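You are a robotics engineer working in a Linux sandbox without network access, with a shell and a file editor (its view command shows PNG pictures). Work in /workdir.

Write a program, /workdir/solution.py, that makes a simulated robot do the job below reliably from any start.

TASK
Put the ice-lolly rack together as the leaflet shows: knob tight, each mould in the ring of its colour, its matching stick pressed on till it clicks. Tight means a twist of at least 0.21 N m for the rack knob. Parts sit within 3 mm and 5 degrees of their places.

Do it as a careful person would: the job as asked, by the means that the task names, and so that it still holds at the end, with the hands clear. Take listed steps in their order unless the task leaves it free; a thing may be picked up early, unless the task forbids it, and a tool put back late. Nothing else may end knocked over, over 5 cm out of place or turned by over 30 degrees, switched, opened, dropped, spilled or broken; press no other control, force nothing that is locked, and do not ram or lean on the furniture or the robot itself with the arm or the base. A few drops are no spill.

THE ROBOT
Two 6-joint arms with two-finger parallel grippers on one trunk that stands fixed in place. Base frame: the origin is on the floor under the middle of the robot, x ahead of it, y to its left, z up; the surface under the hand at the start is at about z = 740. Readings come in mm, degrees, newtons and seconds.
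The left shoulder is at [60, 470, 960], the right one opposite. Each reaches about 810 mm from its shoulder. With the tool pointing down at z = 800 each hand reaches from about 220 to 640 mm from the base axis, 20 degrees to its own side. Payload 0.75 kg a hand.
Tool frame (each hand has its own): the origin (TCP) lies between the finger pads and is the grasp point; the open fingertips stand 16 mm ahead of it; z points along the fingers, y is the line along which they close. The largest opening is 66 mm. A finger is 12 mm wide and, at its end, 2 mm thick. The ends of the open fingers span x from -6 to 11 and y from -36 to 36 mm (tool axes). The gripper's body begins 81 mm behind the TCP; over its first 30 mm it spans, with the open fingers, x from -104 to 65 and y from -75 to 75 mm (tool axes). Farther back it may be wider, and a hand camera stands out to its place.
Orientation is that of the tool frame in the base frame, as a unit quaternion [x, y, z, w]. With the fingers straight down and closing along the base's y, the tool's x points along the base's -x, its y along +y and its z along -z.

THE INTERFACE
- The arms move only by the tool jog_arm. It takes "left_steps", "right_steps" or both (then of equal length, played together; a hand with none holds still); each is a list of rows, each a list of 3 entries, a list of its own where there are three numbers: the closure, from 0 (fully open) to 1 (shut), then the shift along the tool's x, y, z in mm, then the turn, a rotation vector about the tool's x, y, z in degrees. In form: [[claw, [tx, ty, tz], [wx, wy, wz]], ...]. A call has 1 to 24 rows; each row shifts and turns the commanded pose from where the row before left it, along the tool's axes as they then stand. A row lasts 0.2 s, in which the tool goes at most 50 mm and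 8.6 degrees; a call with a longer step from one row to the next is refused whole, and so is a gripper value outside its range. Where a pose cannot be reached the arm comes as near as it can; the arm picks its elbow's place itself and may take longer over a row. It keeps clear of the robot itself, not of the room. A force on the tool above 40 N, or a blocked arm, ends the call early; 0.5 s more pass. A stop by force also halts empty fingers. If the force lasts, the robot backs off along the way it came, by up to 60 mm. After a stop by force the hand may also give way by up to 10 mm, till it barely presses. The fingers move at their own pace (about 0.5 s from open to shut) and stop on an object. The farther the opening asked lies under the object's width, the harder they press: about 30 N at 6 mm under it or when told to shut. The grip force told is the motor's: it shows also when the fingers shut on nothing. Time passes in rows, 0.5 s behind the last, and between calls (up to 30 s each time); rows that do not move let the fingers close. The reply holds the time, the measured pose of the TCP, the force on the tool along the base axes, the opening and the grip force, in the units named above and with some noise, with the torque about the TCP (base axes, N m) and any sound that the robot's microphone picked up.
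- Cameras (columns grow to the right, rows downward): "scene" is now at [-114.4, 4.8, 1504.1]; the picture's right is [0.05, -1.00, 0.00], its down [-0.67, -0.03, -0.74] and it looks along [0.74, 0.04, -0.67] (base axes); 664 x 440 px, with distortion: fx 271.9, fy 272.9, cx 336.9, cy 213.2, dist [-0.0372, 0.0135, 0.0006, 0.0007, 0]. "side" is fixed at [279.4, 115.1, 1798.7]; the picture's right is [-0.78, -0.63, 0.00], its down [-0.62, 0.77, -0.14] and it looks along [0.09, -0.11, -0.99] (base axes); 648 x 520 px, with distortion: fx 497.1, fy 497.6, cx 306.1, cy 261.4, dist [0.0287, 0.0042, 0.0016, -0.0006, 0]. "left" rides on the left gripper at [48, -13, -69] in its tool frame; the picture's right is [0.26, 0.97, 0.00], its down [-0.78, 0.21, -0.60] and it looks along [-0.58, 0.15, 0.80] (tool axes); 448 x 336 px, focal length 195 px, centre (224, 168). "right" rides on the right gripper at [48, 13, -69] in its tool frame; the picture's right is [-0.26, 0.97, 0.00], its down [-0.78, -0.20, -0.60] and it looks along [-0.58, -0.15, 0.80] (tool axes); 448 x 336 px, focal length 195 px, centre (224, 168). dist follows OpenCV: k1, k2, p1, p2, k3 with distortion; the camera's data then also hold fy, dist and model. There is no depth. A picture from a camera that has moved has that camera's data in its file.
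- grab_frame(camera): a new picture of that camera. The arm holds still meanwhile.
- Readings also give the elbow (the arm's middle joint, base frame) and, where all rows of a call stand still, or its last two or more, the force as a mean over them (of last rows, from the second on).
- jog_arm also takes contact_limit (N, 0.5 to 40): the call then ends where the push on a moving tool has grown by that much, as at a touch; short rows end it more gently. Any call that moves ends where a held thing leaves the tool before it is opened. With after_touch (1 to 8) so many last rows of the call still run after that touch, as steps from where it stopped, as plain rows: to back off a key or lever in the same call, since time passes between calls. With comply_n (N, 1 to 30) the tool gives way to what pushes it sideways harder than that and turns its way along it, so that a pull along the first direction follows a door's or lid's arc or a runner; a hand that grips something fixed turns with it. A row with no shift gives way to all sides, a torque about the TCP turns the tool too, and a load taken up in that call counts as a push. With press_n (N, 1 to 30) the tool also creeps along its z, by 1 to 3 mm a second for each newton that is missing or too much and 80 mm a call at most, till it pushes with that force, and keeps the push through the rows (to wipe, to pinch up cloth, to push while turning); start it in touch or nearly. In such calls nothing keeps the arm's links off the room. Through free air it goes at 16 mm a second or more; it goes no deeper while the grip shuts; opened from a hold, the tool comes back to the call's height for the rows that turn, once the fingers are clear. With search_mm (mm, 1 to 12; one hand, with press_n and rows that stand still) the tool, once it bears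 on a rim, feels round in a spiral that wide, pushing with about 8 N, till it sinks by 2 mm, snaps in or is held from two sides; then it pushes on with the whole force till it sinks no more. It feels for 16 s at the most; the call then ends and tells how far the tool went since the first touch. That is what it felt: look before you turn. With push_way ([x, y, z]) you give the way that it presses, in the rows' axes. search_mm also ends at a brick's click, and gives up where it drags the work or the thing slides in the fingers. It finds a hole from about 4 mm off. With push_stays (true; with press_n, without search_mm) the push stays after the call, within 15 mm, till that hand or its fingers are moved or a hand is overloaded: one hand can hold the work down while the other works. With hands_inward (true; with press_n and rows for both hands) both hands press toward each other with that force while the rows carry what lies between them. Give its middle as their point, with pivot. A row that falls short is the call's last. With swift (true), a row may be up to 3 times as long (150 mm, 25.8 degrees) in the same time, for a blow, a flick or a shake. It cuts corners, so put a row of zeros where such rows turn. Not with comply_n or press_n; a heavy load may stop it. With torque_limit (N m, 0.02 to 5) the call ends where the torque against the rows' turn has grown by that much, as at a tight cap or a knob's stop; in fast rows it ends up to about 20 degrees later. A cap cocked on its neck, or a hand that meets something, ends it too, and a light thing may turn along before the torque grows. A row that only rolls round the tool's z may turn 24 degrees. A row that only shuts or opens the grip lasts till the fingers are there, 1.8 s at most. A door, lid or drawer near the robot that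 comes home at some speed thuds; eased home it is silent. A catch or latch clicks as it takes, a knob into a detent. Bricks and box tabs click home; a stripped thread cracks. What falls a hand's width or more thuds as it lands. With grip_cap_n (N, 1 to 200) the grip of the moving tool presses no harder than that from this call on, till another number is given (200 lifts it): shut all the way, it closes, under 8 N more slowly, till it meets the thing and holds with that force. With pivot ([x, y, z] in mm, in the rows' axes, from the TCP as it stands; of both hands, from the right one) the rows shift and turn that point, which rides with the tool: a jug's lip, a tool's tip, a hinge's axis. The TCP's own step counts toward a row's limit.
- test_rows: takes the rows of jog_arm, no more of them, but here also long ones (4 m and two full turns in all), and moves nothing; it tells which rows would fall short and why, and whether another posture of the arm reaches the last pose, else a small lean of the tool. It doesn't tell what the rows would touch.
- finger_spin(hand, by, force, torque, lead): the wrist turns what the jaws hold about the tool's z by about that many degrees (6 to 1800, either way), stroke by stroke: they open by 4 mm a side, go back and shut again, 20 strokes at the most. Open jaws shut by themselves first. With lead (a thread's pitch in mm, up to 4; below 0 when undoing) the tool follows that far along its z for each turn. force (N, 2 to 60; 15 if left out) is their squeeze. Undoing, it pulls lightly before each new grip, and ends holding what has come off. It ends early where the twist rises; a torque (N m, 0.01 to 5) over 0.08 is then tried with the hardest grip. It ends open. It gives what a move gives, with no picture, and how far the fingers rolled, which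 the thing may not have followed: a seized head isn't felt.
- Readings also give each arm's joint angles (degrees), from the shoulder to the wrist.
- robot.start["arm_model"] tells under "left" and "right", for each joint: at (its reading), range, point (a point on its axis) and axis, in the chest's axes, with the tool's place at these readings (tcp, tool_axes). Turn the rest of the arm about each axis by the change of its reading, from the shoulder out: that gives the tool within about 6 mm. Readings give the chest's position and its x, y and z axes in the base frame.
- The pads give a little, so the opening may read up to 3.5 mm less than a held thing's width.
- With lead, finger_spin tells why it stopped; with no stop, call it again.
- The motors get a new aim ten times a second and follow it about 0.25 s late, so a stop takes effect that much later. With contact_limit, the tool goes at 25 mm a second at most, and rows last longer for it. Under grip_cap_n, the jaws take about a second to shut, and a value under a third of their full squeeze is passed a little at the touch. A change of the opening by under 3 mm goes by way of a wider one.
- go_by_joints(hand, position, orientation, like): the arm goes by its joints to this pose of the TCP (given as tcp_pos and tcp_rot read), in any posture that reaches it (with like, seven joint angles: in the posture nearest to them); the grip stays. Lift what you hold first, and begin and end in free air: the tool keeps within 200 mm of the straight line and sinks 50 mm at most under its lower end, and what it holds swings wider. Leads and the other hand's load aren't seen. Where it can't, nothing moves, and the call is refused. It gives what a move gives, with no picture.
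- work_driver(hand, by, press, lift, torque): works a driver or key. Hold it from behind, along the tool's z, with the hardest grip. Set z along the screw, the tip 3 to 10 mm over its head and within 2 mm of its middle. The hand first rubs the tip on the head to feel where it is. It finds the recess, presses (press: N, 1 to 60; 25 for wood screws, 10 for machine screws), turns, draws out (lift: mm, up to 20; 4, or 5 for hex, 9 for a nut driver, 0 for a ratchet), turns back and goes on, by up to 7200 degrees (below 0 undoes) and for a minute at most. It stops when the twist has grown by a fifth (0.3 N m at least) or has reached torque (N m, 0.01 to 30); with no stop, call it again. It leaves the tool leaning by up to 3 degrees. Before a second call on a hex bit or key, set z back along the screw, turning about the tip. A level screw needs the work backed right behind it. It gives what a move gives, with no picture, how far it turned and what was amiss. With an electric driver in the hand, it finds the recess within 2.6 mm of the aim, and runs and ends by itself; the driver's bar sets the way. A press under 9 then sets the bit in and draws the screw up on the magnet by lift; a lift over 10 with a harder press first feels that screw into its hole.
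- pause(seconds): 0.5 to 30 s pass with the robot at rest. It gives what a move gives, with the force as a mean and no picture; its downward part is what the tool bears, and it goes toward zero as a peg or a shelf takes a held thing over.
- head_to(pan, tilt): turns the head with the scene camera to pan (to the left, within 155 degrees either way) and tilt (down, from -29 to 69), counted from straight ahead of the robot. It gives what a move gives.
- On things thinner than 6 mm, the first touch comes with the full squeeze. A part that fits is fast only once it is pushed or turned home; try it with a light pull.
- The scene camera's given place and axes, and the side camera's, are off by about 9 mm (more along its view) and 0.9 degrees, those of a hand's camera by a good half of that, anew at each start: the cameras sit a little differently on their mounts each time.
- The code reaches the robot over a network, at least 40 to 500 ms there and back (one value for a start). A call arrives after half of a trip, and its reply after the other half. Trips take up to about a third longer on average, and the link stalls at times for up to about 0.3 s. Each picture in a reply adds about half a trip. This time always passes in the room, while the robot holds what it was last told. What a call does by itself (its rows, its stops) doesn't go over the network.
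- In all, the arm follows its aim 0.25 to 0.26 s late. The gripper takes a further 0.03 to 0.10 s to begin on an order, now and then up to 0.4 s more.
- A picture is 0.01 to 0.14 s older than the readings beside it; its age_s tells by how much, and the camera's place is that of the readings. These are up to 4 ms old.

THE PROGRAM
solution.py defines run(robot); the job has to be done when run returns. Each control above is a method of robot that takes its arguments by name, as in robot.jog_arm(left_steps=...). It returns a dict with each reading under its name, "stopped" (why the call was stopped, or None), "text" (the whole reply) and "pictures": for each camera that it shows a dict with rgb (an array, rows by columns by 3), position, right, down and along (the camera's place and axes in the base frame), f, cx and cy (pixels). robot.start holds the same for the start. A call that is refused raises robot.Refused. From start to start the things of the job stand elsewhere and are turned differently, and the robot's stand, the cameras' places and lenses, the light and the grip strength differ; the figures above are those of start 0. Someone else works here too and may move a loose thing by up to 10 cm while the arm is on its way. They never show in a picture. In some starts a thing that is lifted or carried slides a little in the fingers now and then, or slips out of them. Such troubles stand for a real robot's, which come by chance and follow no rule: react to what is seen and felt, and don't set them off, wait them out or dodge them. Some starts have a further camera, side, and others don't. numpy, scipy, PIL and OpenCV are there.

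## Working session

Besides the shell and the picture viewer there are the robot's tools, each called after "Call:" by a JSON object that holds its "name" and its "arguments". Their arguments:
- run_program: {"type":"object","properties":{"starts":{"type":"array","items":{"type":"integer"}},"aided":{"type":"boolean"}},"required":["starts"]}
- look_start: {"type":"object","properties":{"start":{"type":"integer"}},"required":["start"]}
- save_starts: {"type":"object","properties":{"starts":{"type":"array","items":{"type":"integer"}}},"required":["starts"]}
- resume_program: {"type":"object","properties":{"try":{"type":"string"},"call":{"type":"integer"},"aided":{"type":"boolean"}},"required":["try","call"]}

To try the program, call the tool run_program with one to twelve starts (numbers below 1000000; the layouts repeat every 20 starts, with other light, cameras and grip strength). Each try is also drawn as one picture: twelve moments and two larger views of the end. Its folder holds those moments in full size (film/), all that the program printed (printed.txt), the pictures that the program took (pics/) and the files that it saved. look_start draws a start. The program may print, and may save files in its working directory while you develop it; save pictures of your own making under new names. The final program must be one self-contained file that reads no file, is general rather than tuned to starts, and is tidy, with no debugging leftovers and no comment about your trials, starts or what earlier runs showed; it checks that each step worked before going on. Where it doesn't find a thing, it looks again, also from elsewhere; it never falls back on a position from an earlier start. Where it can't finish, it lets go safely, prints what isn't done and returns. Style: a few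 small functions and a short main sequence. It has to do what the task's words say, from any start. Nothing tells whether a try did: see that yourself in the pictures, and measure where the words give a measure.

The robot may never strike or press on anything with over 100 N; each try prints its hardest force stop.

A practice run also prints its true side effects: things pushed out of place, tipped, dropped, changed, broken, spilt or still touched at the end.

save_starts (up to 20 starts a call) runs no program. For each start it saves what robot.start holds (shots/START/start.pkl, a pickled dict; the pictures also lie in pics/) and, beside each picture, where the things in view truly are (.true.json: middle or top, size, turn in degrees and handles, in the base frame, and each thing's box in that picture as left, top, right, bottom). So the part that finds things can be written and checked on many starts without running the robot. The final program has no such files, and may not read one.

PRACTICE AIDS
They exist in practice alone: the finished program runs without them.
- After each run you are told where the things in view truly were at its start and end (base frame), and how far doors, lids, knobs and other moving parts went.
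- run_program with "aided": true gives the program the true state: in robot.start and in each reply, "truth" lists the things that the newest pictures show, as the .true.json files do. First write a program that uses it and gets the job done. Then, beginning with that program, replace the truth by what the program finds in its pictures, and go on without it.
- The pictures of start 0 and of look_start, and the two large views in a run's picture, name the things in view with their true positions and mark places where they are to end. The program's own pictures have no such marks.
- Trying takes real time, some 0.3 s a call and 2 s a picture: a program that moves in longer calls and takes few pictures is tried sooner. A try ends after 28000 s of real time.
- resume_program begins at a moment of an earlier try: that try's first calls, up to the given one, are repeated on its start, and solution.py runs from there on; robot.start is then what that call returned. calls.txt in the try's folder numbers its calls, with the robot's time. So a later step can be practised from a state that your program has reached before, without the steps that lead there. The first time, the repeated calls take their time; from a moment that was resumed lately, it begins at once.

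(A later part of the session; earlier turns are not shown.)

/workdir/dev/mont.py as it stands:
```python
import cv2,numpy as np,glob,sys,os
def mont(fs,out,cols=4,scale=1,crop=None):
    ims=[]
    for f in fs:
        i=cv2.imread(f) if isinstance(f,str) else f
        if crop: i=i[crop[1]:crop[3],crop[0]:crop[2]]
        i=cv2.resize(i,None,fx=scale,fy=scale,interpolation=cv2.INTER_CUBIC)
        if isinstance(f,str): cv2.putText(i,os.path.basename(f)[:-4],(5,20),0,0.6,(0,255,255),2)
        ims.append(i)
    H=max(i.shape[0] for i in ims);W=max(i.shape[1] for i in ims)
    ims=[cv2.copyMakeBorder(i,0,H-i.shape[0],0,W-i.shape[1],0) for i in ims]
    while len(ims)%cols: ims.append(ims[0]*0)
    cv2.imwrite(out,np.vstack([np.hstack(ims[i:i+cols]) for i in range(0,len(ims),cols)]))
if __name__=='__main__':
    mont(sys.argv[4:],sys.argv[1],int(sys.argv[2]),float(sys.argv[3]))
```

```bash
cd /workdir/dev; cat p1_geometry.py p2_shapes.py p3_vision.py
```

```text
"""Assembles the ice-lolly rack: plate, knob, six moulds, six sticks.

Lengths are in mm and angles in degrees. Poses are 4x4 matrices in the base frame.
The arms' readings are some degrees off, so the hand cameras fit the parts' outlines
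and one Kalman filter keeps the parts' poses and the arms' errors together.
"""
import cv2
import numpy as np
from numpy.linalg import inv, norm
from scipy.ndimage import gaussian_filter1d, maximum_filter1d, minimum_filter1d
from scipy.spatial.transform import Rotation


class Trouble(Exception):
    """A step did not work."""


# ---------------------------------------------------------------- geometry

HAND_LENGTH, FOREARM = 199.7, 300.0
UPPER_ARM = np.array([60.0, 0.0, 300.0])
WRIST_TO_TOOL = np.array([[0.0, 0, 1], [0, 1, 0], [-1, 0, 0]])
UP = np.array([0.0, 0.0, 1.0])


def turn(x=0.0, y=0.0, z=0.0):
    return cv2.Rodrigues(np.radians([x, y, z]))[0]


def turn_of(rotation):
    return Rotation.from_matrix(rotation).as_rotvec(degrees=True)


def pose(position=(0, 0, 0), rotation=np.eye(3)):
    matrix = np.eye(4)
    matrix[:3, :3], matrix[:3, 3] = rotation, position
    return matrix


def nudge(six):
    return pose(six[:3], turn(*six[3:]))


def apply(matrix, points):
    return np.asarray(points, float) @ matrix[:3, :3].T + matrix[:3, 3]


def raised(matrix, height):
    return pose(height * UP) @ matrix


def yaw_of(matrix):
    return np.degrees(np.arctan2(matrix[1, 0], matrix[0, 0]))


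def aimed(position, yaw, lean):
    """A tool pose with the fingers down, leaning toward the direction yaw."""
    return pose(position, turn(z=yaw) @ turn(y=180 - lean))


def shoulder(side):
    return np.array([60.0, 470.0 * side, 960.0])


def forward(side, q):
    rotation = turn(z=-side * q[0]) @ turn(y=q[1])
    position = shoulder(side) + rotation @ UPPER_ARM
    rotation = rotation @ turn(y=q[2] - 90)
    position = position + FOREARM * rotation[:, 0]
    rotation = rotation @ turn(x=-side * q[3]) @ turn(y=q[4]) @ turn(x=-side * q[5])
    return pose(position + HAND_LENGTH * rotation[:, 0], rotation @ WRIST_TO_TOOL)


def wrist_of(side, tool):
    return tool[:3, 3] - HAND_LENGTH * tool[:3, 2] - shoulder(side)


def inverse(side, tool):
    wrist = wrist_of(side, tool)
    span, upper = norm(wrist), norm(UPPER_ARM)
    if span >= upper + FOREARM:
        raise Trouble('a pose is out of reach')
    crank = np.arctan2(UPPER_ARM[0], UPPER_ARM[2])
    swing = np.arctan2(wrist[1], wrist[0])
    lift = np.arctan2(norm(wrist[:2]), wrist[2]) - crank
    lift -= np.arccos((upper ** 2 + span ** 2 - FOREARM ** 2) / (2 * upper * span))
    elbow = np.pi + crank - np.arccos((upper ** 2 + FOREARM ** 2 - span ** 2) / (2 * upper * FOREARM))
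    swing, lift, elbow = np.degrees([swing, lift, elbow])
    rest = (turn(z=swing) @ turn(y=lift + elbow - 90)).T @ tool[:3, :3] @ WRIST_TO_TOOL.T
    roll, pitch, spin = Rotation.from_matrix(rest).as_euler('XYX', degrees=True)
    return np.array([-side * swing, lift, elbow, -side * roll, pitch, -side * spin])


# ---------------------------------------------------------------- outlines
# An outline is an array (n, 3, 3): for each point its place, the edge's direction
# and the direction out of the part, all in the part's own frame.

def edge(start, end, outward, count):
    start, end = np.array(start, float), np.array(end, float)
    places = start + (np.arange(count)[:, None] + 0.5) / count * (end - start)
    return np.stack(np.broadcast_arrays(places, (end - start) / norm(end - start), outward), 1)


def hoop(centre, radius, count, outward=(1, 0)):
    angle = np.linspace(0, 2 * np.pi, count, endpoint=False)
    radial = np.c_[np.cos(angle), np.sin(angle), np.zeros(count)]
    return np.stack([centre + radius * radial, np.cross(UP, radial), outward[0] * radial + outward[1] * UP], 1)


def rectangle(x, y):
    return np.concatenate([edge((s * x, -y, 0), (s * x, y, 0), (s, 0, 0), 36) for s in (1, -1)]
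                          + [edge((-x, s * y, 0), (x, s * y, 0), (0, s, 0), 24) for s in (1, -1)])


def lathe(profile, eye):
    """The silhouette of a round part; profile lists (radius, height) from the top down."""
    profile = np.array(profile, float)
    steps = np.diff(profile, axis=0)
    normals = np.c_[-steps[:, 1], steps[:, 0]] / norm(steps, axis=1)[:, None]
    parts = []
    for (radius, height), above, below in zip(profile[1:], normals, normals[1:]):
        if above[0] * below[1] - above[1] * below[0] < -0.3:
            rim = hoop(height * UP, radius, 36, (above + below) / norm(above + below))
            sight, radial = eye - rim[:, 0], np.cross(rim[:, 1], UP)
            facing = [(sight * (n[0] * radial + n[1] * UP)).sum(1) for n in (above, below)]
            parts.append(rim[facing[0] * facing[1] < 0])
    for top, bottom, normal in zip(profile, profile[1:], normals):
        cosine = (top[0] - normal[1] * (eye[2] - top[1]) / max(normal[0], 1e-6)) / max(norm(eye[:2]), 1e-6)
        if normal[0] > 0.8 and abs(cosine) < 1:
            for angle in np.arctan2(eye[1], eye[0]) + np.array([1, -1]) * np.arccos(cosine):
                radial = np.array([np.cos(angle), np.sin(angle), 0])
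                ends = [radius * radial + height * UP for radius, height in (top, bottom)]
                parts.append(edge(*ends, radial, int(top[1] - bottom[1]) // 3 + 1))
    return np.concatenate(parts)


def fingers(width):
    """The edges of both fingers that the hand's own camera sees, in the tool frame."""
    parts = []
    for s in (1, -1):
        near, far = np.array([8.09, s * (width / 2 + 0.51), 16]), np.array([-2.09, s * (width / 2 + 0.35), 16])
        back, face = np.array([0.197, s * 0.455, -1]), np.array([-0.344, s * 0.09, -1])
        parts += [edge(near + 1.5 * back, near + 26 * back, (1, 0, 0.2), 20),
                  edge(0.8 * near + 0.2 * far, 0.2 * near + 0.8 * far, (0, -s, 0.3), 8),
                  edge(far + 2 * face, far + 45 * face, (-0.6, -s * 0.8, 0), 20)]
    return np.concatenate(parts)


# Heights count from the table; a round part's origin is the middle of its top.
TABLE = 740.0
RINGS = {'purple': (42, -66), 'blue': (42, 0), 'green': (42, 66),
         'yellow': (-42, -66), 'orange': (-42, 0), 'red': (-42, 66)}
STAND = rectangle(70, 105)
PLATE = np.concatenate([rectangle(66, 105)] + [hoop((*ring, 0), 22.8, 30, (-1, 0)) for ring in RINGS.values()])
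KNOB = [(0, 0), (14, 0), (14, -15), (0, -15)]
MOULD = [(0, 0), (17, 0), (12, -82), (0, -82)]
STICK = [(0, 0), (7, 0), (7, -4), (5.7, -8), (5.7, -36), (20, -36), (20, -44), (0, -44)]


# ---------------------------------------------------------------- vision

# hue, half the hue's range, least saturation
HUES = {'red': (3, 12, 0.45), 'orange': (23, 8, 0.68), 'yellow': (45, 9, 0.58), 'green': (112, 35, 0.28),
        'teal': (176, 18, 0.3), 'blue': (215, 20, 0.32), 'purple': (275, 30, 0.24)}


def ramp(value, width):
    return np.clip(0.5 + value / width, 0, 1)


def likeness(rgb, colour):
    """How well each pixel fits a colour, from 0 to 1."""
    hue, saturation, value = np.moveaxis(cv2.cvtColor(rgb, cv2.COLOR_RGB2HSV), -1, 0)
    if colour == 'black':
        return ramp(85 - value, 40)
    if colour == 'white':
        return ramp(0.22 - saturation, 0.14) * ramp(value - 75, 30)
    middle, spread, least = HUES[colour]
    away = np.abs((hue - middle + 180) % 360 - 180)
    return ramp(spread - away, spread / 2) * ramp(saturation - least, 0.16) * ramp(value - 25, 15)


def sample(image, pixels):
    flat = pixels.reshape(len(pixels), -1, 2).astype(np.float32)
    return cv2.remap(image, flat, None, cv2.INTER_LINEAR).reshape(pixels.shape[:-1] + image.shape[2:])


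class Picture:
    def __init__(self, data):
        self.data = data
        self.rgb = cv2.GaussianBlur(np.asarray(data['rgb'], np.float32), (0, 0), 0.5)
        self.camera = pose(data['position'], np.c_[data['right'], data['down'], data['along']])

    def project(self, points):
        """Pixels of points given in the camera's frame."""
        data = self.data
        flat = points[..., :2] / np.maximum(points[..., 2:], 5)
        if 'dist' in data:
            square = (flat ** 2).sum(-1, keepdims=True)
            flat = flat * (1 + data['dist'][0] * square + data['dist'][1] * square ** 2)
        return flat * (data['f'], data.get('fy', data['f'])) + (data['cx'] - 0.5, data['cy'] - 0.5)

    def seek(self, place, outline, colour, span, swing=0):
        """The shift and turn in a part's own plane at which its outline fits best, and that fit."""
        like = likeness(self.rgb, colour)
        outline = outline[::len(outline) // 100 + 1]
        x, y = np.meshgrid(*[np.arange(-s, s + 1, 3.0) for s in np.broadcast_to(span, 2)], indexing='ij')
        shifts = np.c_[x.ravel(), y.ravel(), np.zeros(x.size)]
        best = (np.zeros(6), -1.0)
        for yaw in np.arange(-swing, swing + 1, 3):
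            sides = [outline[:, 0] + depth * outline[:, 2] for depth in (-3, 3.5)]
            inside, outside = [sample(like, self.project(apply(place, shifts[:, None] + side @ turn(z=yaw).T)))
                               for side in sides]
            fit = (inside * (1 - outside)).mean(1)
            if fit.max() > best[1]:
                best = (np.r_[shifts[fit.argmax()], 0, 0, yaw], fit.max())
        return best

    def edges(self, place, outline, colour, reach):
        """For each outline point: the edge found near it, its normal, if it was found, if it is in view."""
        pixel, ahead, beyond = (self.project(apply(place, outline[:, 0] + step))
                                for step in (0, 0.1 * outline[:, 1], 0.1 * outline[:, 2]))
        along = (ahead - pixel) / (norm(ahead - pixel, axis=1, keepdims=True) + 1e-9)
        normal = along[:, ::-1] * (-1, 1)
        normal *= np.sign(((beyond - pixel) * normal).sum(1, keepdims=True))
        offsets = np.arange(-reach - 4, reach + 4.1, 0.5)
        line = pixel[:, None] + offsets[:, None] * normal[:, None]
        rgb = sum(sample(self.rgb, line + k * along[:, None]) for k in (-1, 0, 1)) / 3
        slope = norm(gaussian_filter1d(rgb, 1.2, axis=1, order=1), axis=2)
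        like, bright = likeness(rgb, colour), rgb.max(2)
        inside = np.roll(maximum_filter1d(like, 5, axis=1), 5, 1)
        outside = np.roll(minimum_filter1d(like, 3, axis=1), -4, 1)
        clear = (np.roll(maximum_filter1d(bright, 5, axis=1), -6, 1) > 50) | (colour == 'black')
        peak = (slope >= np.roll(slope, 1, 1)) & (slope > np.roll(slope, -1, 1)) & (np.abs(offsets) <= reach)
        score = slope * (peak & clear & (inside - outside > 0.3)) * np.exp(-(offsets / reach) ** 2)
        rows, best = np.arange(len(pixel)), np.clip(score.argmax(1), 1, len(offsets) - 2)
        before, at, after = (slope[rows, best + k] for k in (-1, 0, 1))
        offset = offsets[best] + 0.25 * (before - after) / np.minimum(before - 2 * at + after, -1e-6)
        framed = (np.abs(pixel / self.rgb.shape[1::-1] - 0.5) < 0.485).all(1)
        found = framed & (score[rows, best] > 2)
        return pixel + offset[:, None] * normal, normal, found, found | framed & clear[:, len(offsets) // 2]
```

```bash
cd /workdir/dev; cat p4_belief.py p5_arm.py
```

```text
# ---------------------------------------------------------------- what is known

class Belief:
    """Small unknown offsets with their joint covariance, in slots of six."""

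    def __init__(self, slots=24):
        self.x, self.cov, self.used = np.zeros(6 * slots), np.eye(6 * slots), 0

    def slot(self, spread):
        indices = np.arange(self.used, self.used + 6)
        self.used += 6
        self.reset(indices, spread)
        return indices

    def reset(self, indices, spread):
        self.x[indices] = self.cov[indices] = self.cov[:, indices] = 0
        self.loosen(indices, spread)

    def loosen(self, indices, spread):
        self.cov[indices, indices] += np.square(spread)

    def adopt(self, indices, values, cov):
        """Takes new values and covariance for some offsets; the others follow."""
        prior = self.cov[np.ix_(indices, indices)]
        gain = self.cov[:, indices] @ inv(prior)
        self.x += gain @ (values - self.x[indices])
        self.cov -= gain @ (prior - cov) @ gain.T
        self.cov = (self.cov + self.cov.T) / 2


def standing(shift, yaw=0.1):
    """The spread of a part that stands upright at a known height."""
    return (shift, shift, 0.2, 0.05, 0.05, yaw)


class Part:
    """A thing with a pose: in the base frame, or in the tool frame while a hand holds it."""

    def __init__(self, belief, name, colour, shape, top):
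        self.belief, self.name, self.colour, self.shape, self.top = belief, name, colour, shape, top
        self.round = isinstance(shape, list)
        self.slot, self.base, self.held = belief.slot(1), np.eye(4), False

    def put(self, base, spread, held=False):
        self.base, self.held = base, held
        self.belief.reset(self.slot, spread)

    def pose(self, x=None):
        return self.base @ nudge((self.belief.x if x is None else x)[self.slot])

    def outline(self, place):
        return lathe(self.shape, inv(place)[:3, 3]) if self.round else self.shape


def fit_outlines(belief, picture, parts, free, place_of, start, reach):
    """Moves the offsets `free` till the parts' outlines lie on the picture's edges."""
    x, prior = start.copy(), inv(belief.cov[np.ix_(free, free)])

    def pixels(x):
        return picture.project(np.concatenate([apply(place, outline[:, 0])
                                               for place, outline in zip(place_of(x), outlines)]))

    for reach in np.geomspace(reach, 2, 5):
        places = place_of(x)
        outlines = [part.outline(place) for part, place in zip(parts, places)]
        seen = [picture.edges(place, outline, part.colour, reach)
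                for part, place, outline in zip(parts, places, outlines)]
        target, normal, found, _ = map(np.concatenate, zip(*seen))
        at = pixels(x)
        slopes = np.stack([((pixels(x + 0.01 * unit) - at) * normal).sum(1) / 0.01
                           for unit in np.eye(len(x))[free]], 1)
        miss, step = ((target - at) * normal).sum(1), np.zeros(len(free))
        for softness in (1, 0.5, 0.25, 0.25):
            weight = found / (1 + ((miss - slopes @ step) / (softness * reach)) ** 2) ** 2 / 1.2 ** 2
            cov = inv(prior + slopes.T @ (weight[:, None] * slopes))
            step = cov @ (slopes.T @ (weight * miss) + prior @ (belief.x - x)[free])
        x[free] += step
    agree = np.split(found & (np.abs(miss - slopes @ step) < 1), np.cumsum([len(o) for o in outlines])[:-1])
    return x, cov, [hits.sum() / max(view.sum(), 24) for hits, (_, _, _, view) in zip(agree, seen)]


# ---------------------------------------------------------------- one arm

OPENING = 66.1
STIFFNESS = np.array([3.2, 2.2, 3.0, 0.5, 1.0, 0.4])  # N m for each degree that a joint lags


def between(start, end, step, turn_step):
    """Poses from start (left out) to end, evenly spaced."""
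    shift, spin = end[:3, 3] - start[:3, 3], turn_of(start[:3, :3].T @ end[:3, :3])
    count = int(max(norm(shift) / step, norm(spin) / turn_step)) + 1
    return [pose(start[:3, 3] + t * shift, start[:3, :3] @ turn(*t * spin)) for t in np.arange(1, count + 1) / count]


class Arm:
    """Moves one hand to true poses, though its joints stick and read wrong, and looks through its camera."""

    def __init__(self, robot, name, belief):
        self.robot, self.name, self.belief = robot, name, belief
        self.side = 1 if name == 'left' else -1
        self.reply, self.claw, self.sounds = robot.start, 0.0, ''
        self.command = self.reading()
        self.q = inverse(self.side, self.command)
        self.mount = inv(self.command) @ Picture(robot.start['pictures'][name]).camera
        self.offsets = belief.slot(2.5)
        self.lens = belief.slot((4, 4, 6, 0.35, 0.35, 0.35))
        self.wobble = belief.slot(1)
        self.way = np.ones(6)
        self.lag = {1: np.array([0.15, -0.25, -0.1, 0.2, 0.3, 0.2]), -1: np.array([-0.15, -2.8, -1.1, -0.15, -0.3, -0.2])}

    def reading(self):
        return pose(self.reply[self.name + '_tcp_pos'],
                    Rotation.from_quat(self.reply[self.name + '_tcp_rot']).as_matrix())

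    def tool(self):
        """Where the tool truly is."""
        return forward(self.side, self.q + self.belief.x[self.offsets])

    def width(self):
        return self.reply[self.name + '_grip_width']

    def note(self, reply):
        self.reply = reply
        self.sounds += ''.join(line for line in reply['text'].lower().split('\n') if 'sound' in line)
        self.moved_to(inverse(self.side, self.reading()))

    def moved_to(self, q):
        self.belief.loosen(self.offsets, 0.025 * np.sqrt(np.abs(q - self.q).max()))
        self.q = q

    def play(self, commands, **options):
        """Sends the tool's commanded poses as rows."""
        rows = []
        for command in commands:
            for step in between(self.command, command, 45, 8):
                change = inv(self.command) @ step
                rows.append([self.claw, change[:3, 3].tolist(), turn_of(change[:3, :3]).tolist()])
                self.command = step
        for first in range(0, len(rows), 24):
            self.note(self.robot.jog_arm(**{self.name + '_steps': rows[first:first + 24]}, **options))
            if self.reply['stopped'] or 'out of reach' in self.reply['text']:
                self.command = forward(self.side, self.q + self.lag_at(self.q, 0))
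                return False
        return True

    def load(self, q):
        """The shoulder sticks the more, the farther the arm is stretched."""
        return np.array([1, norm(wrist_of(self.side, forward(self.side, q))[:2]) / 550, 1, 1, 1, 1])

    def lag_at(self, q, way):
        return (1 + way) / 2 * self.lag[1] + (1 - way) / 2 * self.lag[-1] * self.load(q)

    def joints(self, tool):
        return inverse(self.side, tool) - self.belief.x[self.offsets]

    def move(self, *goals, step=25, free=True, **options):
        """Goes along straight lines, with the command ahead by what each joint's friction needs."""
        path = [self.tool()]
        for goal in goals:
            path += between(path[-1], goal, step, 6)
        if step > 12:
            path[-1:] = between(path[-2], path[-1], 10, 3) + [path[-1]]
        commands, anchor, since = [], self.q, self.q
        for q in map(self.joints, path[1:]):
            moving = np.abs(q - anchor) > 0.08
            way = np.where(moving, np.sign(q - anchor), self.way)
            since, anchor, self.way = np.where(way != self.way, anchor, since), np.where(moving, q, anchor), way
            commands.append(forward(self.side, q + self.lag_at(q, way)))
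        done = self.play(commands, **options)
        if done and free:
            miss = np.clip(q - self.q, -0.6, 0.6) * np.clip(np.abs(q - since) / 0.3, 0.4, 1) * 0.6
            self.lag[1] += miss * (self.way > 0)
            self.lag[-1] += miss * (self.way < 0) / self.load(q)
        return done

    def ease_to(self, goal, *stages):
        """Comes down on goal in stages so that no joint has to reverse, which would cost accuracy."""
        end = inverse(self.side, goal)
        run_up = end - inverse(self.side, raised(goal, 1))
        run_up = np.where(run_up < -0.01, np.minimum(run_up, -0.035), np.maximum(run_up, 0.035))
        for height in stages:
            self.move(forward(self.side, end - height * run_up), step=8)

    def grip(self, width, **options):
        self.claw = float(np.clip(1 - width / OPENING, 0, 1))
        self.play([self.command], **options)

    def jump(self, goal):
        """Goes by joints through free air; afterwards the commanded pose is known exactly."""
        self.note(self.robot.go_by_joints(hand=self.name, position=goal[:3, 3].tolist(),
                                          orientation=Rotation.from_matrix(goal[:3, :3]).as_quat().tolist()))
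        self.command = goal

    def picture(self):
        picture = Picture(self.robot.grab_frame(camera=self.name)['pictures'][self.name])
        self.moved_to(inverse(self.side, picture.camera @ inv(self.mount)))
        self.belief.reset(self.wobble, (0.2, 0.2, 0.2, 0.07, 0.07, 0.07))
        return picture

    def places(self, parts, x):
        """The parts' poses in the camera's frame."""
        in_tool = inv(self.mount @ nudge(x[self.lens] + x[self.wobble]))
        in_base = in_tool @ inv(forward(self.side, self.q + x[self.offsets]))
        return [(in_tool if part.held else in_base) @ part.pose(x) for part in parts]

    def track(self, picture, parts, start=None, reach=8):
        """Fits the parts to the picture and returns those that were found where expected."""
        start = self.belief.x if start is None else start
        while parts:
            free = np.concatenate([self.offsets, self.lens, self.wobble] + [part.slot for part in parts])
            x, cov, shares = fit_outlines(self.belief, picture, parts, free,
                                          lambda x: self.places(parts, x), start, reach)
            if min(shares) > 0.35:
                self.belief.adopt(free, x[free], cov)
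                break
            parts = [part for part, share in zip(parts, shares) if share > min(shares)]
        return parts

    def spot(self, picture, part, span, others=()):
        """Finds a standing part anew, within span of where it was."""
        part.put(part.pose(), standing(span / 2, 0.1 if part.round else 5))
        place, = self.places([part], self.belief.x)
        start = self.belief.x.copy()
        start[part.slot], _ = picture.seek(place, part.outline(place), part.colour, span, 0 if part.round else 9)
        return part in self.track(picture, [part, *others], start, 12)

    def calibrate(self):
        """Finds from the fingers' outlines how the camera truly sits on the hand."""
        own = Part(self.belief, 'fingers', 'black', STAND, 0)
        own.put(np.eye(4), 0.05, held=True)
        for width in (OPENING, 26):
            self.grip(width)
            picture, own.shape = self.picture(), fingers(self.width())
            start = self.belief.x.copy()
            shift, _ = picture.seek(self.places([own], start)[0], own.shape, 'black', 15)
            start[self.lens[:3]] -= shift[:3] @ self.mount[:3, :3]
            if not self.track(picture, [own], start, 12):
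                raise Trouble(f'the {self.name} camera does not show its fingers')
```

```bash
cd /workdir/dev; cat p6_task.py e4.py dbg.py lib.py
```

```text
# ---------------------------------------------------------------- the job

BASE_TOP, PLATE_RISE = 752.0, 43.0
WORK_PLACE = np.array([315.0, 0.0, BASE_TOP])


def park_pose(side):
    return aimed((330, 420 * side, 1000), 0, 0)


def lean_for(side, yaw, least, *positions, span=585):
    """The smallest lean with which the hand reaches all these positions."""
    for lean in range(least, 47):
        if all(norm(wrist_of(side, aimed(position, yaw, lean))) < span for position in positions):
            return lean
    raise Trouble('a part is out of reach')


class Job:
    def __init__(self, robot):
        self.robot, self.belief = robot, Belief()
        self.left, self.right = Arm(robot, 'left', self.belief), Arm(robot, 'right', self.belief)
        self.stand = Part(self.belief, 'stand', 'white', STAND, BASE_TOP)
        self.plate = Part(self.belief, 'plate', 'white', PLATE, 773)
        self.knob = Part(self.belief, 'knob', 'teal', KNOB, 786)
        self.moulds = {colour: Part(self.belief, colour + ' mould', colour, MOULD, 830) for colour in RINGS}
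        self.sticks = {colour: Part(self.belief, colour + ' stick', colour, STICK, 852) for colour in RINGS}
        self.parts = [self.stand, self.plate, self.knob, *self.moulds.values(), *self.sticks.values()]

    def survey(self, picture, part, centre, span):
        """Finds a part roughly with the head's camera."""
        base = pose((*centre, part.top))
        place = inv(picture.camera) @ base
        shift, fit = picture.seek(place, part.outline(place), part.colour, span, 0 if part.round else 12)
        part.put(base @ nudge(shift), standing(20))
        return fit

    def prepare(self):
        for arm in (self.left, self.right):
            arm.jump(park_pose(arm.side))
            arm.calibrate()
            arm.grip(52)
        self.robot.head_to(pan=0, tilt=50)
        picture = Picture(self.robot.grab_frame(camera='scene')['pictures']['scene'])
        self.survey(picture, self.stand, (490, 0), (120, 120))
        self.survey(picture, self.plate, (620, 220), (100, 140))
        self.survey(picture, self.knob, (620, 90), (70, 140))
        for colour in RINGS:
            self.survey(picture, self.moulds[colour], (470, 240), (140, 170))
            self.survey(picture, self.sticks[colour], (500, -270), (140, 190))

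    def fetch_stand(self):
        arm, stand = self.left, self.stand
        arm.move(aimed(stand.pose()[:3, 3] + (-70, 60, 190), -40, 15))
        arm.spot(arm.picture(), stand, 45)
        arm.move(aimed(stand.pose()[:3, 3] + (-50, 10, 140), -15, 20))
        arm.track(arm.picture(), [stand])
        arm.move(aimed(stand.pose()[:3, 3] + (0, 0, 90), -50, 25))
        arm.track(arm.picture(), [stand])
        arm.move(aimed(stand.pose()[:3, 3] + (0, 0, 25), -50, 25), step=10)
        arm.grip(0)
        self.home = stand.pose()
        hold = inv(self.home) @ arm.tool()
        arm.move(pose((WORK_PLACE[0] - self.home[0, 3], 0, 0)) @ arm.tool(), pose(WORK_PLACE) @ hold, step=12, free=False)
        arm.move(arm.tool(), free=False)
        arm.grip(52)
        stand.put(pose(WORK_PLACE), standing(5, 3))
        arm.move(raised(arm.tool(), 70), aimed(WORK_PLACE + (-40, 30, 150), -30, 10))
        arm.spot(arm.picture(), stand, 20)

    def fit_plate(self):
        arm, plate, stand = self.left, self.plate, self.stand
        arm.move(aimed((400, 200, 940), -20, 10), aimed(plate.pose()[:3, 3] + (-70, 33, 140), 0, 10))
        arm.spot(arm.picture(), plate, 40)

        def web(height):
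            return plate.pose() @ aimed((-42, 33, height), 0, 5)

        def over(height):
            return raised(stand.pose(), PLATE_RISE + height) @ inv(plate.pose())

        arm.move(web(45))
        arm.track(arm.picture(), [plate])
        arm.ease_to(web(20), 8, 0)
        arm.move(web(6), step=6)
        arm.grip(0)
        plate.put(inv(arm.tool()) @ plate.pose(), 2, True)
        arm.move(raised(arm.tool(), 20), step=6, free=False)
        arm.track(arm.picture(), [plate])
        arm.move(raised(arm.tool(), 85), over(85), step=18)
        self.belief.loosen(plate.slot, 0.5)
        arm.track(arm.picture(), [plate, stand])
        arm.ease_to(over(18), 20, 10)
        arm.track(arm.picture(), [plate, stand])
        arm.ease_to(over(18), 4, 0)
        arm.move(over(-5), step=3, free=False)
        arm.move(arm.tool(), free=False)
        arm.grip(52)
        arm.move(raised(arm.tool(), 80), step=12)
        plate.put(raised(stand.pose(), PLATE_RISE), standing(1, 1))
        arm.track(arm.picture(), [plate])

    def fetch_knob(self):
        arm, knob = self.left, self.knob
        at = knob.pose()[:3, 3]
        lean = lean_for(1, -58, 25, at + (0, 0, 30), at, span=596)
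        arm.move(aimed((450, 150, 940), -40, 20), aimed(at + (-45, 45, 110), -50, lean - 8))
        arm.spot(arm.picture(), knob, 40)
        arm.move(aimed(knob.pose()[:3, 3] + (-5, 8, 35), -58, lean))
        arm.track(arm.picture(), [knob])
        arm.ease_to(aimed(knob.pose()[:3, 3] + (0, 0, 14), -58, lean), 0)
        arm.move(aimed(knob.pose()[:3, 3] + (0, 0, -7), -58, lean), step=6)
        arm.track(arm.picture(), [knob])
        arm.grip(0)
        knob.put(inv(arm.tool()) @ knob.pose(), (1.5, 1.5, 1.5, 2, 2, 0.1), True)
        arm.move(raised(arm.tool(), 30), step=8, free=False)
        arm.track(arm.picture(), [knob])
        rest = aimed(apply(self.plate.pose(), (0, 45, 31)), -58, lean)
        arm.move(aimed(at + (-25, 20, 125), -58, lean), raised(rest, 85), raised(rest, 30), step=20)
        arm.track(arm.picture(), [knob, self.plate])
        tool = arm.tool()
        rest = pose(apply(self.plate.pose(), (0, 45, 38)) - (tool @ knob.pose())[:3, 3]) @ aimed(tool[:3, 3], -58, lean)
        arm.ease_to(rest, 10, -3)
        arm.move(arm.tool(), free=False)
        arm.grip(52)
        knob.put(pose(apply(self.plate.pose(), (0, 45, 38))), standing(3))
        arm.move(raised(arm.tool(), 45), step=10)

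def run(robot):
    j=Job(robot);j.prepare()
    for p in j.parts: log(p.name,p.pose()[:3,3])
    j.fetch_stand();j.fit_plate();checkpoint(j,'plate');j.fetch_knob();tr('knob');checkpoint(j,'knob')
    arm,knob,plate=j.left,j.knob,j.plate
    arm.move(aimed(knob.pose()[:3,3]+(0,0,40),-58,0));arm.track(arm.picture(),[knob,plate])
    arm.ease_to(aimed(knob.pose()[:3,3]+(0,0,20),-58,0),8,0)
    arm.move(aimed(knob.pose()[:3,3]+(0,0,-2),-58,0),step=6);arm.track(arm.picture(),[knob,plate])
    arm.grip(0)
    knob.put(inv(arm.tool()) @ knob.pose(), (1.5, 1.5, 1.5, 2, 2, 0.1), True)
    arm.move(raised(arm.tool(), 32), step=8, free=False);arm.track(arm.picture(),[knob,plate])
    def over(h):
        g=aimed((0,0,0),-58,0);return pose(apply(plate.pose(),(0,0,h))-apply(g@knob.pose(),(0,0,-38)))@g
    arm.ease_to(over(15),20,10);arm.track(arm.picture(),[knob,plate])
    arm.ease_to(over(15),4,0);arm.track(arm.picture(),[knob,plate]);tr('knob','stand');checkpoint(j,'over')
    for h in (12,8,4,0):
        arm.move(over(h),step=3,free=False);arm.track(arm.picture(),[knob,plate]);tr('knob')
    for i in range(4):
        o=robot.finger_spin(hand='left',by=720,force=15,torque=0.26,lead=1.25);arm.note(o);log(arm.tool()[:3,3],arm.q,o['left_ft_torque'],o['clock']);arm.picture();tr('knob','stand')
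    arm.claw=.2;arm.command=forward(1,arm.q+arm.lag_at(arm.q,0));arm.move(raised(arm.tool(),80));arm.picture()

# ================= development only
import pickle as _pk, time as _tm
np.set_printoptions(precision=1,suppress=True,linewidth=200)
_LOG=open('log.txt','w');_N=[0];_REC=[];_TRUTH={}
def log(*a): print(f'[{_N[0]}]',*a,file=_LOG,flush=True)
class _Robot:
    def __init__(s,r): s._r=r;s.start=r.start;s.Refused=r.Refused
    def __getattr__(s,n):
        f=getattr(s._r,n)
        def g(**k):
            _N[0]+=1
            o=f(**k)
            ex=[l for l in o['text'].split('\n') if not l.startswith(('left_','right_','chest','head','clock','left joints allow','right joints allow','truth'))]
            if n!='grab_frame' and (ex or o['stopped'] or n!='jog_arm'): log(n,{a:b for a,b in k.items() if 'steps' not in a},o['stopped'],ex)
            t=o.get('truth')
            if t:
                for a in (t['things'] if isinstance(t,dict) else t): _TRUTH[a['name']]=a
            return o
        return g
def _dots(im,u,s,col,r=14):
    for v in (u+.5)*s-.5:
        if np.abs(v).max()<1e4: cv2.circle(im,(int(v[0]*16),int(v[1]*16)),r,col,-1,cv2.LINE_AA,4)
_fit=fit_outlines
def fit_outlines(belief,picture,parts,free,place_of,start,reach):
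    b0=place_of(belief.x)
    x,cov,sh=_fit(belief,picture,parts,free,place_of,start,reach)
    im=cv2.resize(np.ascontiguousarray(picture.data['rgb'][...,::-1]),None,fx=1.5,fy=1.5,interpolation=cv2.INTER_CUBIC)
    pl=place_of(x)
    for t,p in zip(parts,pl):
        ol=t.outline(p);e,n,g,v=picture.edges(p,ol,t.colour,2);u=picture.project(apply(p,ol[:,0]));_dots(im,u[g],1.5,(0,255,0));_dots(im,u[~g],1.5,(0,0,255))
    k=0
    import os
    while os.path.exists(f'o{_N[0]:03d}_{k}.jpg'): k+=1
    cv2.imwrite(f'o{_N[0]:03d}_{k}.jpg',im)
    _REC.append(dict(n=_N[0],parts=[(t.name,t.colour,t.held,p,q) for t,p,q in zip(parts,b0,pl)],shares=sh))
    log('fit',*[f'{t.name}{"*" if t.held else ""} {s:.2f} d{(inv(a)@b)[:3,3]} at{t.pose(x)[:3,3]}{turn_of(t.pose(x)[:3,:3]) if not t.round else t.pose(x)[:3,2]*57.3 if t.held else ""};' for t,s,a,b in zip(parts,sh,b0,pl)])
    return x,cov,sh
_move=Arm.move
def _m(s,*g,**k):
    r=_move(s,*g,**k);t=s.tool()
    log(s.name[0],'move',g[-1][:3,3],'err',t[:3,3]-g[-1][:3,3],turn_of(t[:3,:3]@g[-1][:3,:3].T),'way',''.join('+' if w>0 else '-' for w in s.way),'e',np.round(inverse(s.side,s.command)-s.q,2).tolist(),'F',s.reply[s.name+'_wrist_force'],'w',s.width(),'t',s.reply['clock'])
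    return r
Arm.move=_m
_grip=Arm.grip
def _g(s,*a,**k):
    _grip(s,*a,**k);log(s.name[0],'grip',a,s.width(),s.reply[s.name+'_grip_force'],s.tool()[:3,3])
Arm.grip=_g
_run=run
Arm.__getstate__=lambda s:{k:v for k,v in s.__dict__.items() if k not in('robot',)}
def _plain(o,seen):
    return o
def checkpoint(job,name):
    st=dict(n=_N[0],x=job.belief.x,cov=job.belief.cov,parts={p.name:(p.base,p.held) for p in job.parts},
        arms=[{k:v for k,v in a.__dict__.items() if k not in('robot','belief','reply')} for a in(job.left,job.right)],
        replies=[{k:v for k,v in a.reply.items() if k not in('pictures','truth')} for a in(job.left,job.right)],extra={k:v for k,v in job.__dict__.items() if isinstance(v,(np.ndarray,set,float,int))},start=job.robot.start0)
    _pk.dump(st,open(f'ck_{name}.pkl','wb'));log('CHECKPOINT',name)
def restore(robot,f):
    st=_pk.load(open(f,'rb'));robot.start=robot.start0=st['start'];job=Job(robot);_N[0]=st['n']
    job.belief.x[:]=st['x'];job.belief.cov[:]=st['cov']
    for p in job.parts: p.base,p.held=st['parts'][p.name]
    for a,d,r in zip((job.left,job.right),st['arms'],st['replies']): a.__dict__.update(d);a.reply=r
    job.__dict__.update(st['extra']);return job
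def tr(*names):
    for n in names:
        for k,t in _TRUTH.items():
            if n in k: log('TRUTH',k,t['centre'],t['yaw'],t['tilt'],{a:b for a,b in t.items() if a not in('name','centre','size','yaw','tilt','foot_top_z','box')})
def run(robot):
    r=_Robot(robot);r.start0={k:v for k,v in robot.start.items() if k!='truth'}
    try: _run(r)
    except Exception:
        import traceback;log(traceback.format_exc());print(traceback.format_exc()[-600:])
    finally: _pk.dump(_REC,open('rec.pkl','wb'))
import glob,json,pickle,sys,os
_d=os.path.dirname(os.path.abspath(__file__))
for _f in sorted(glob.glob(_d+'/p[0-9]_*.py')): exec(compile(open(_f).read(),_f,'exec'))
from mont import mont
np.set_printoptions(precision=2,suppress=True,linewidth=200)
def load(f):
    p=json.load(open(f+'.json'));p['rgb']=cv2.imread(f+'.png')[...,::-1].copy();return p
def dots(im,u,s,col,r=14):
    for v in (u+.5)*s-.5:
        if np.abs(v).max()<1e4: cv2.circle(im,(int(v[0]*16),int(v[1]*16)),r,col,-1,cv2.LINE_AA,4)
def big(p,s): return cv2.resize(np.ascontiguousarray(p['rgb'][...,::-1]),None,fx=s,fy=s,interpolation=cv2.INTER_CUBIC)
def nominal(s):
    a=np.array([-.5765,.1532*s,.8026]);r=np.array([.2562*s,.9666,0]);a/=norm(a);r-=a*(r@a);r/=norm(r)
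    return pose([47.75,-12.8*s,-69.05],np.c_[r,np.cross(a,r),a])
```

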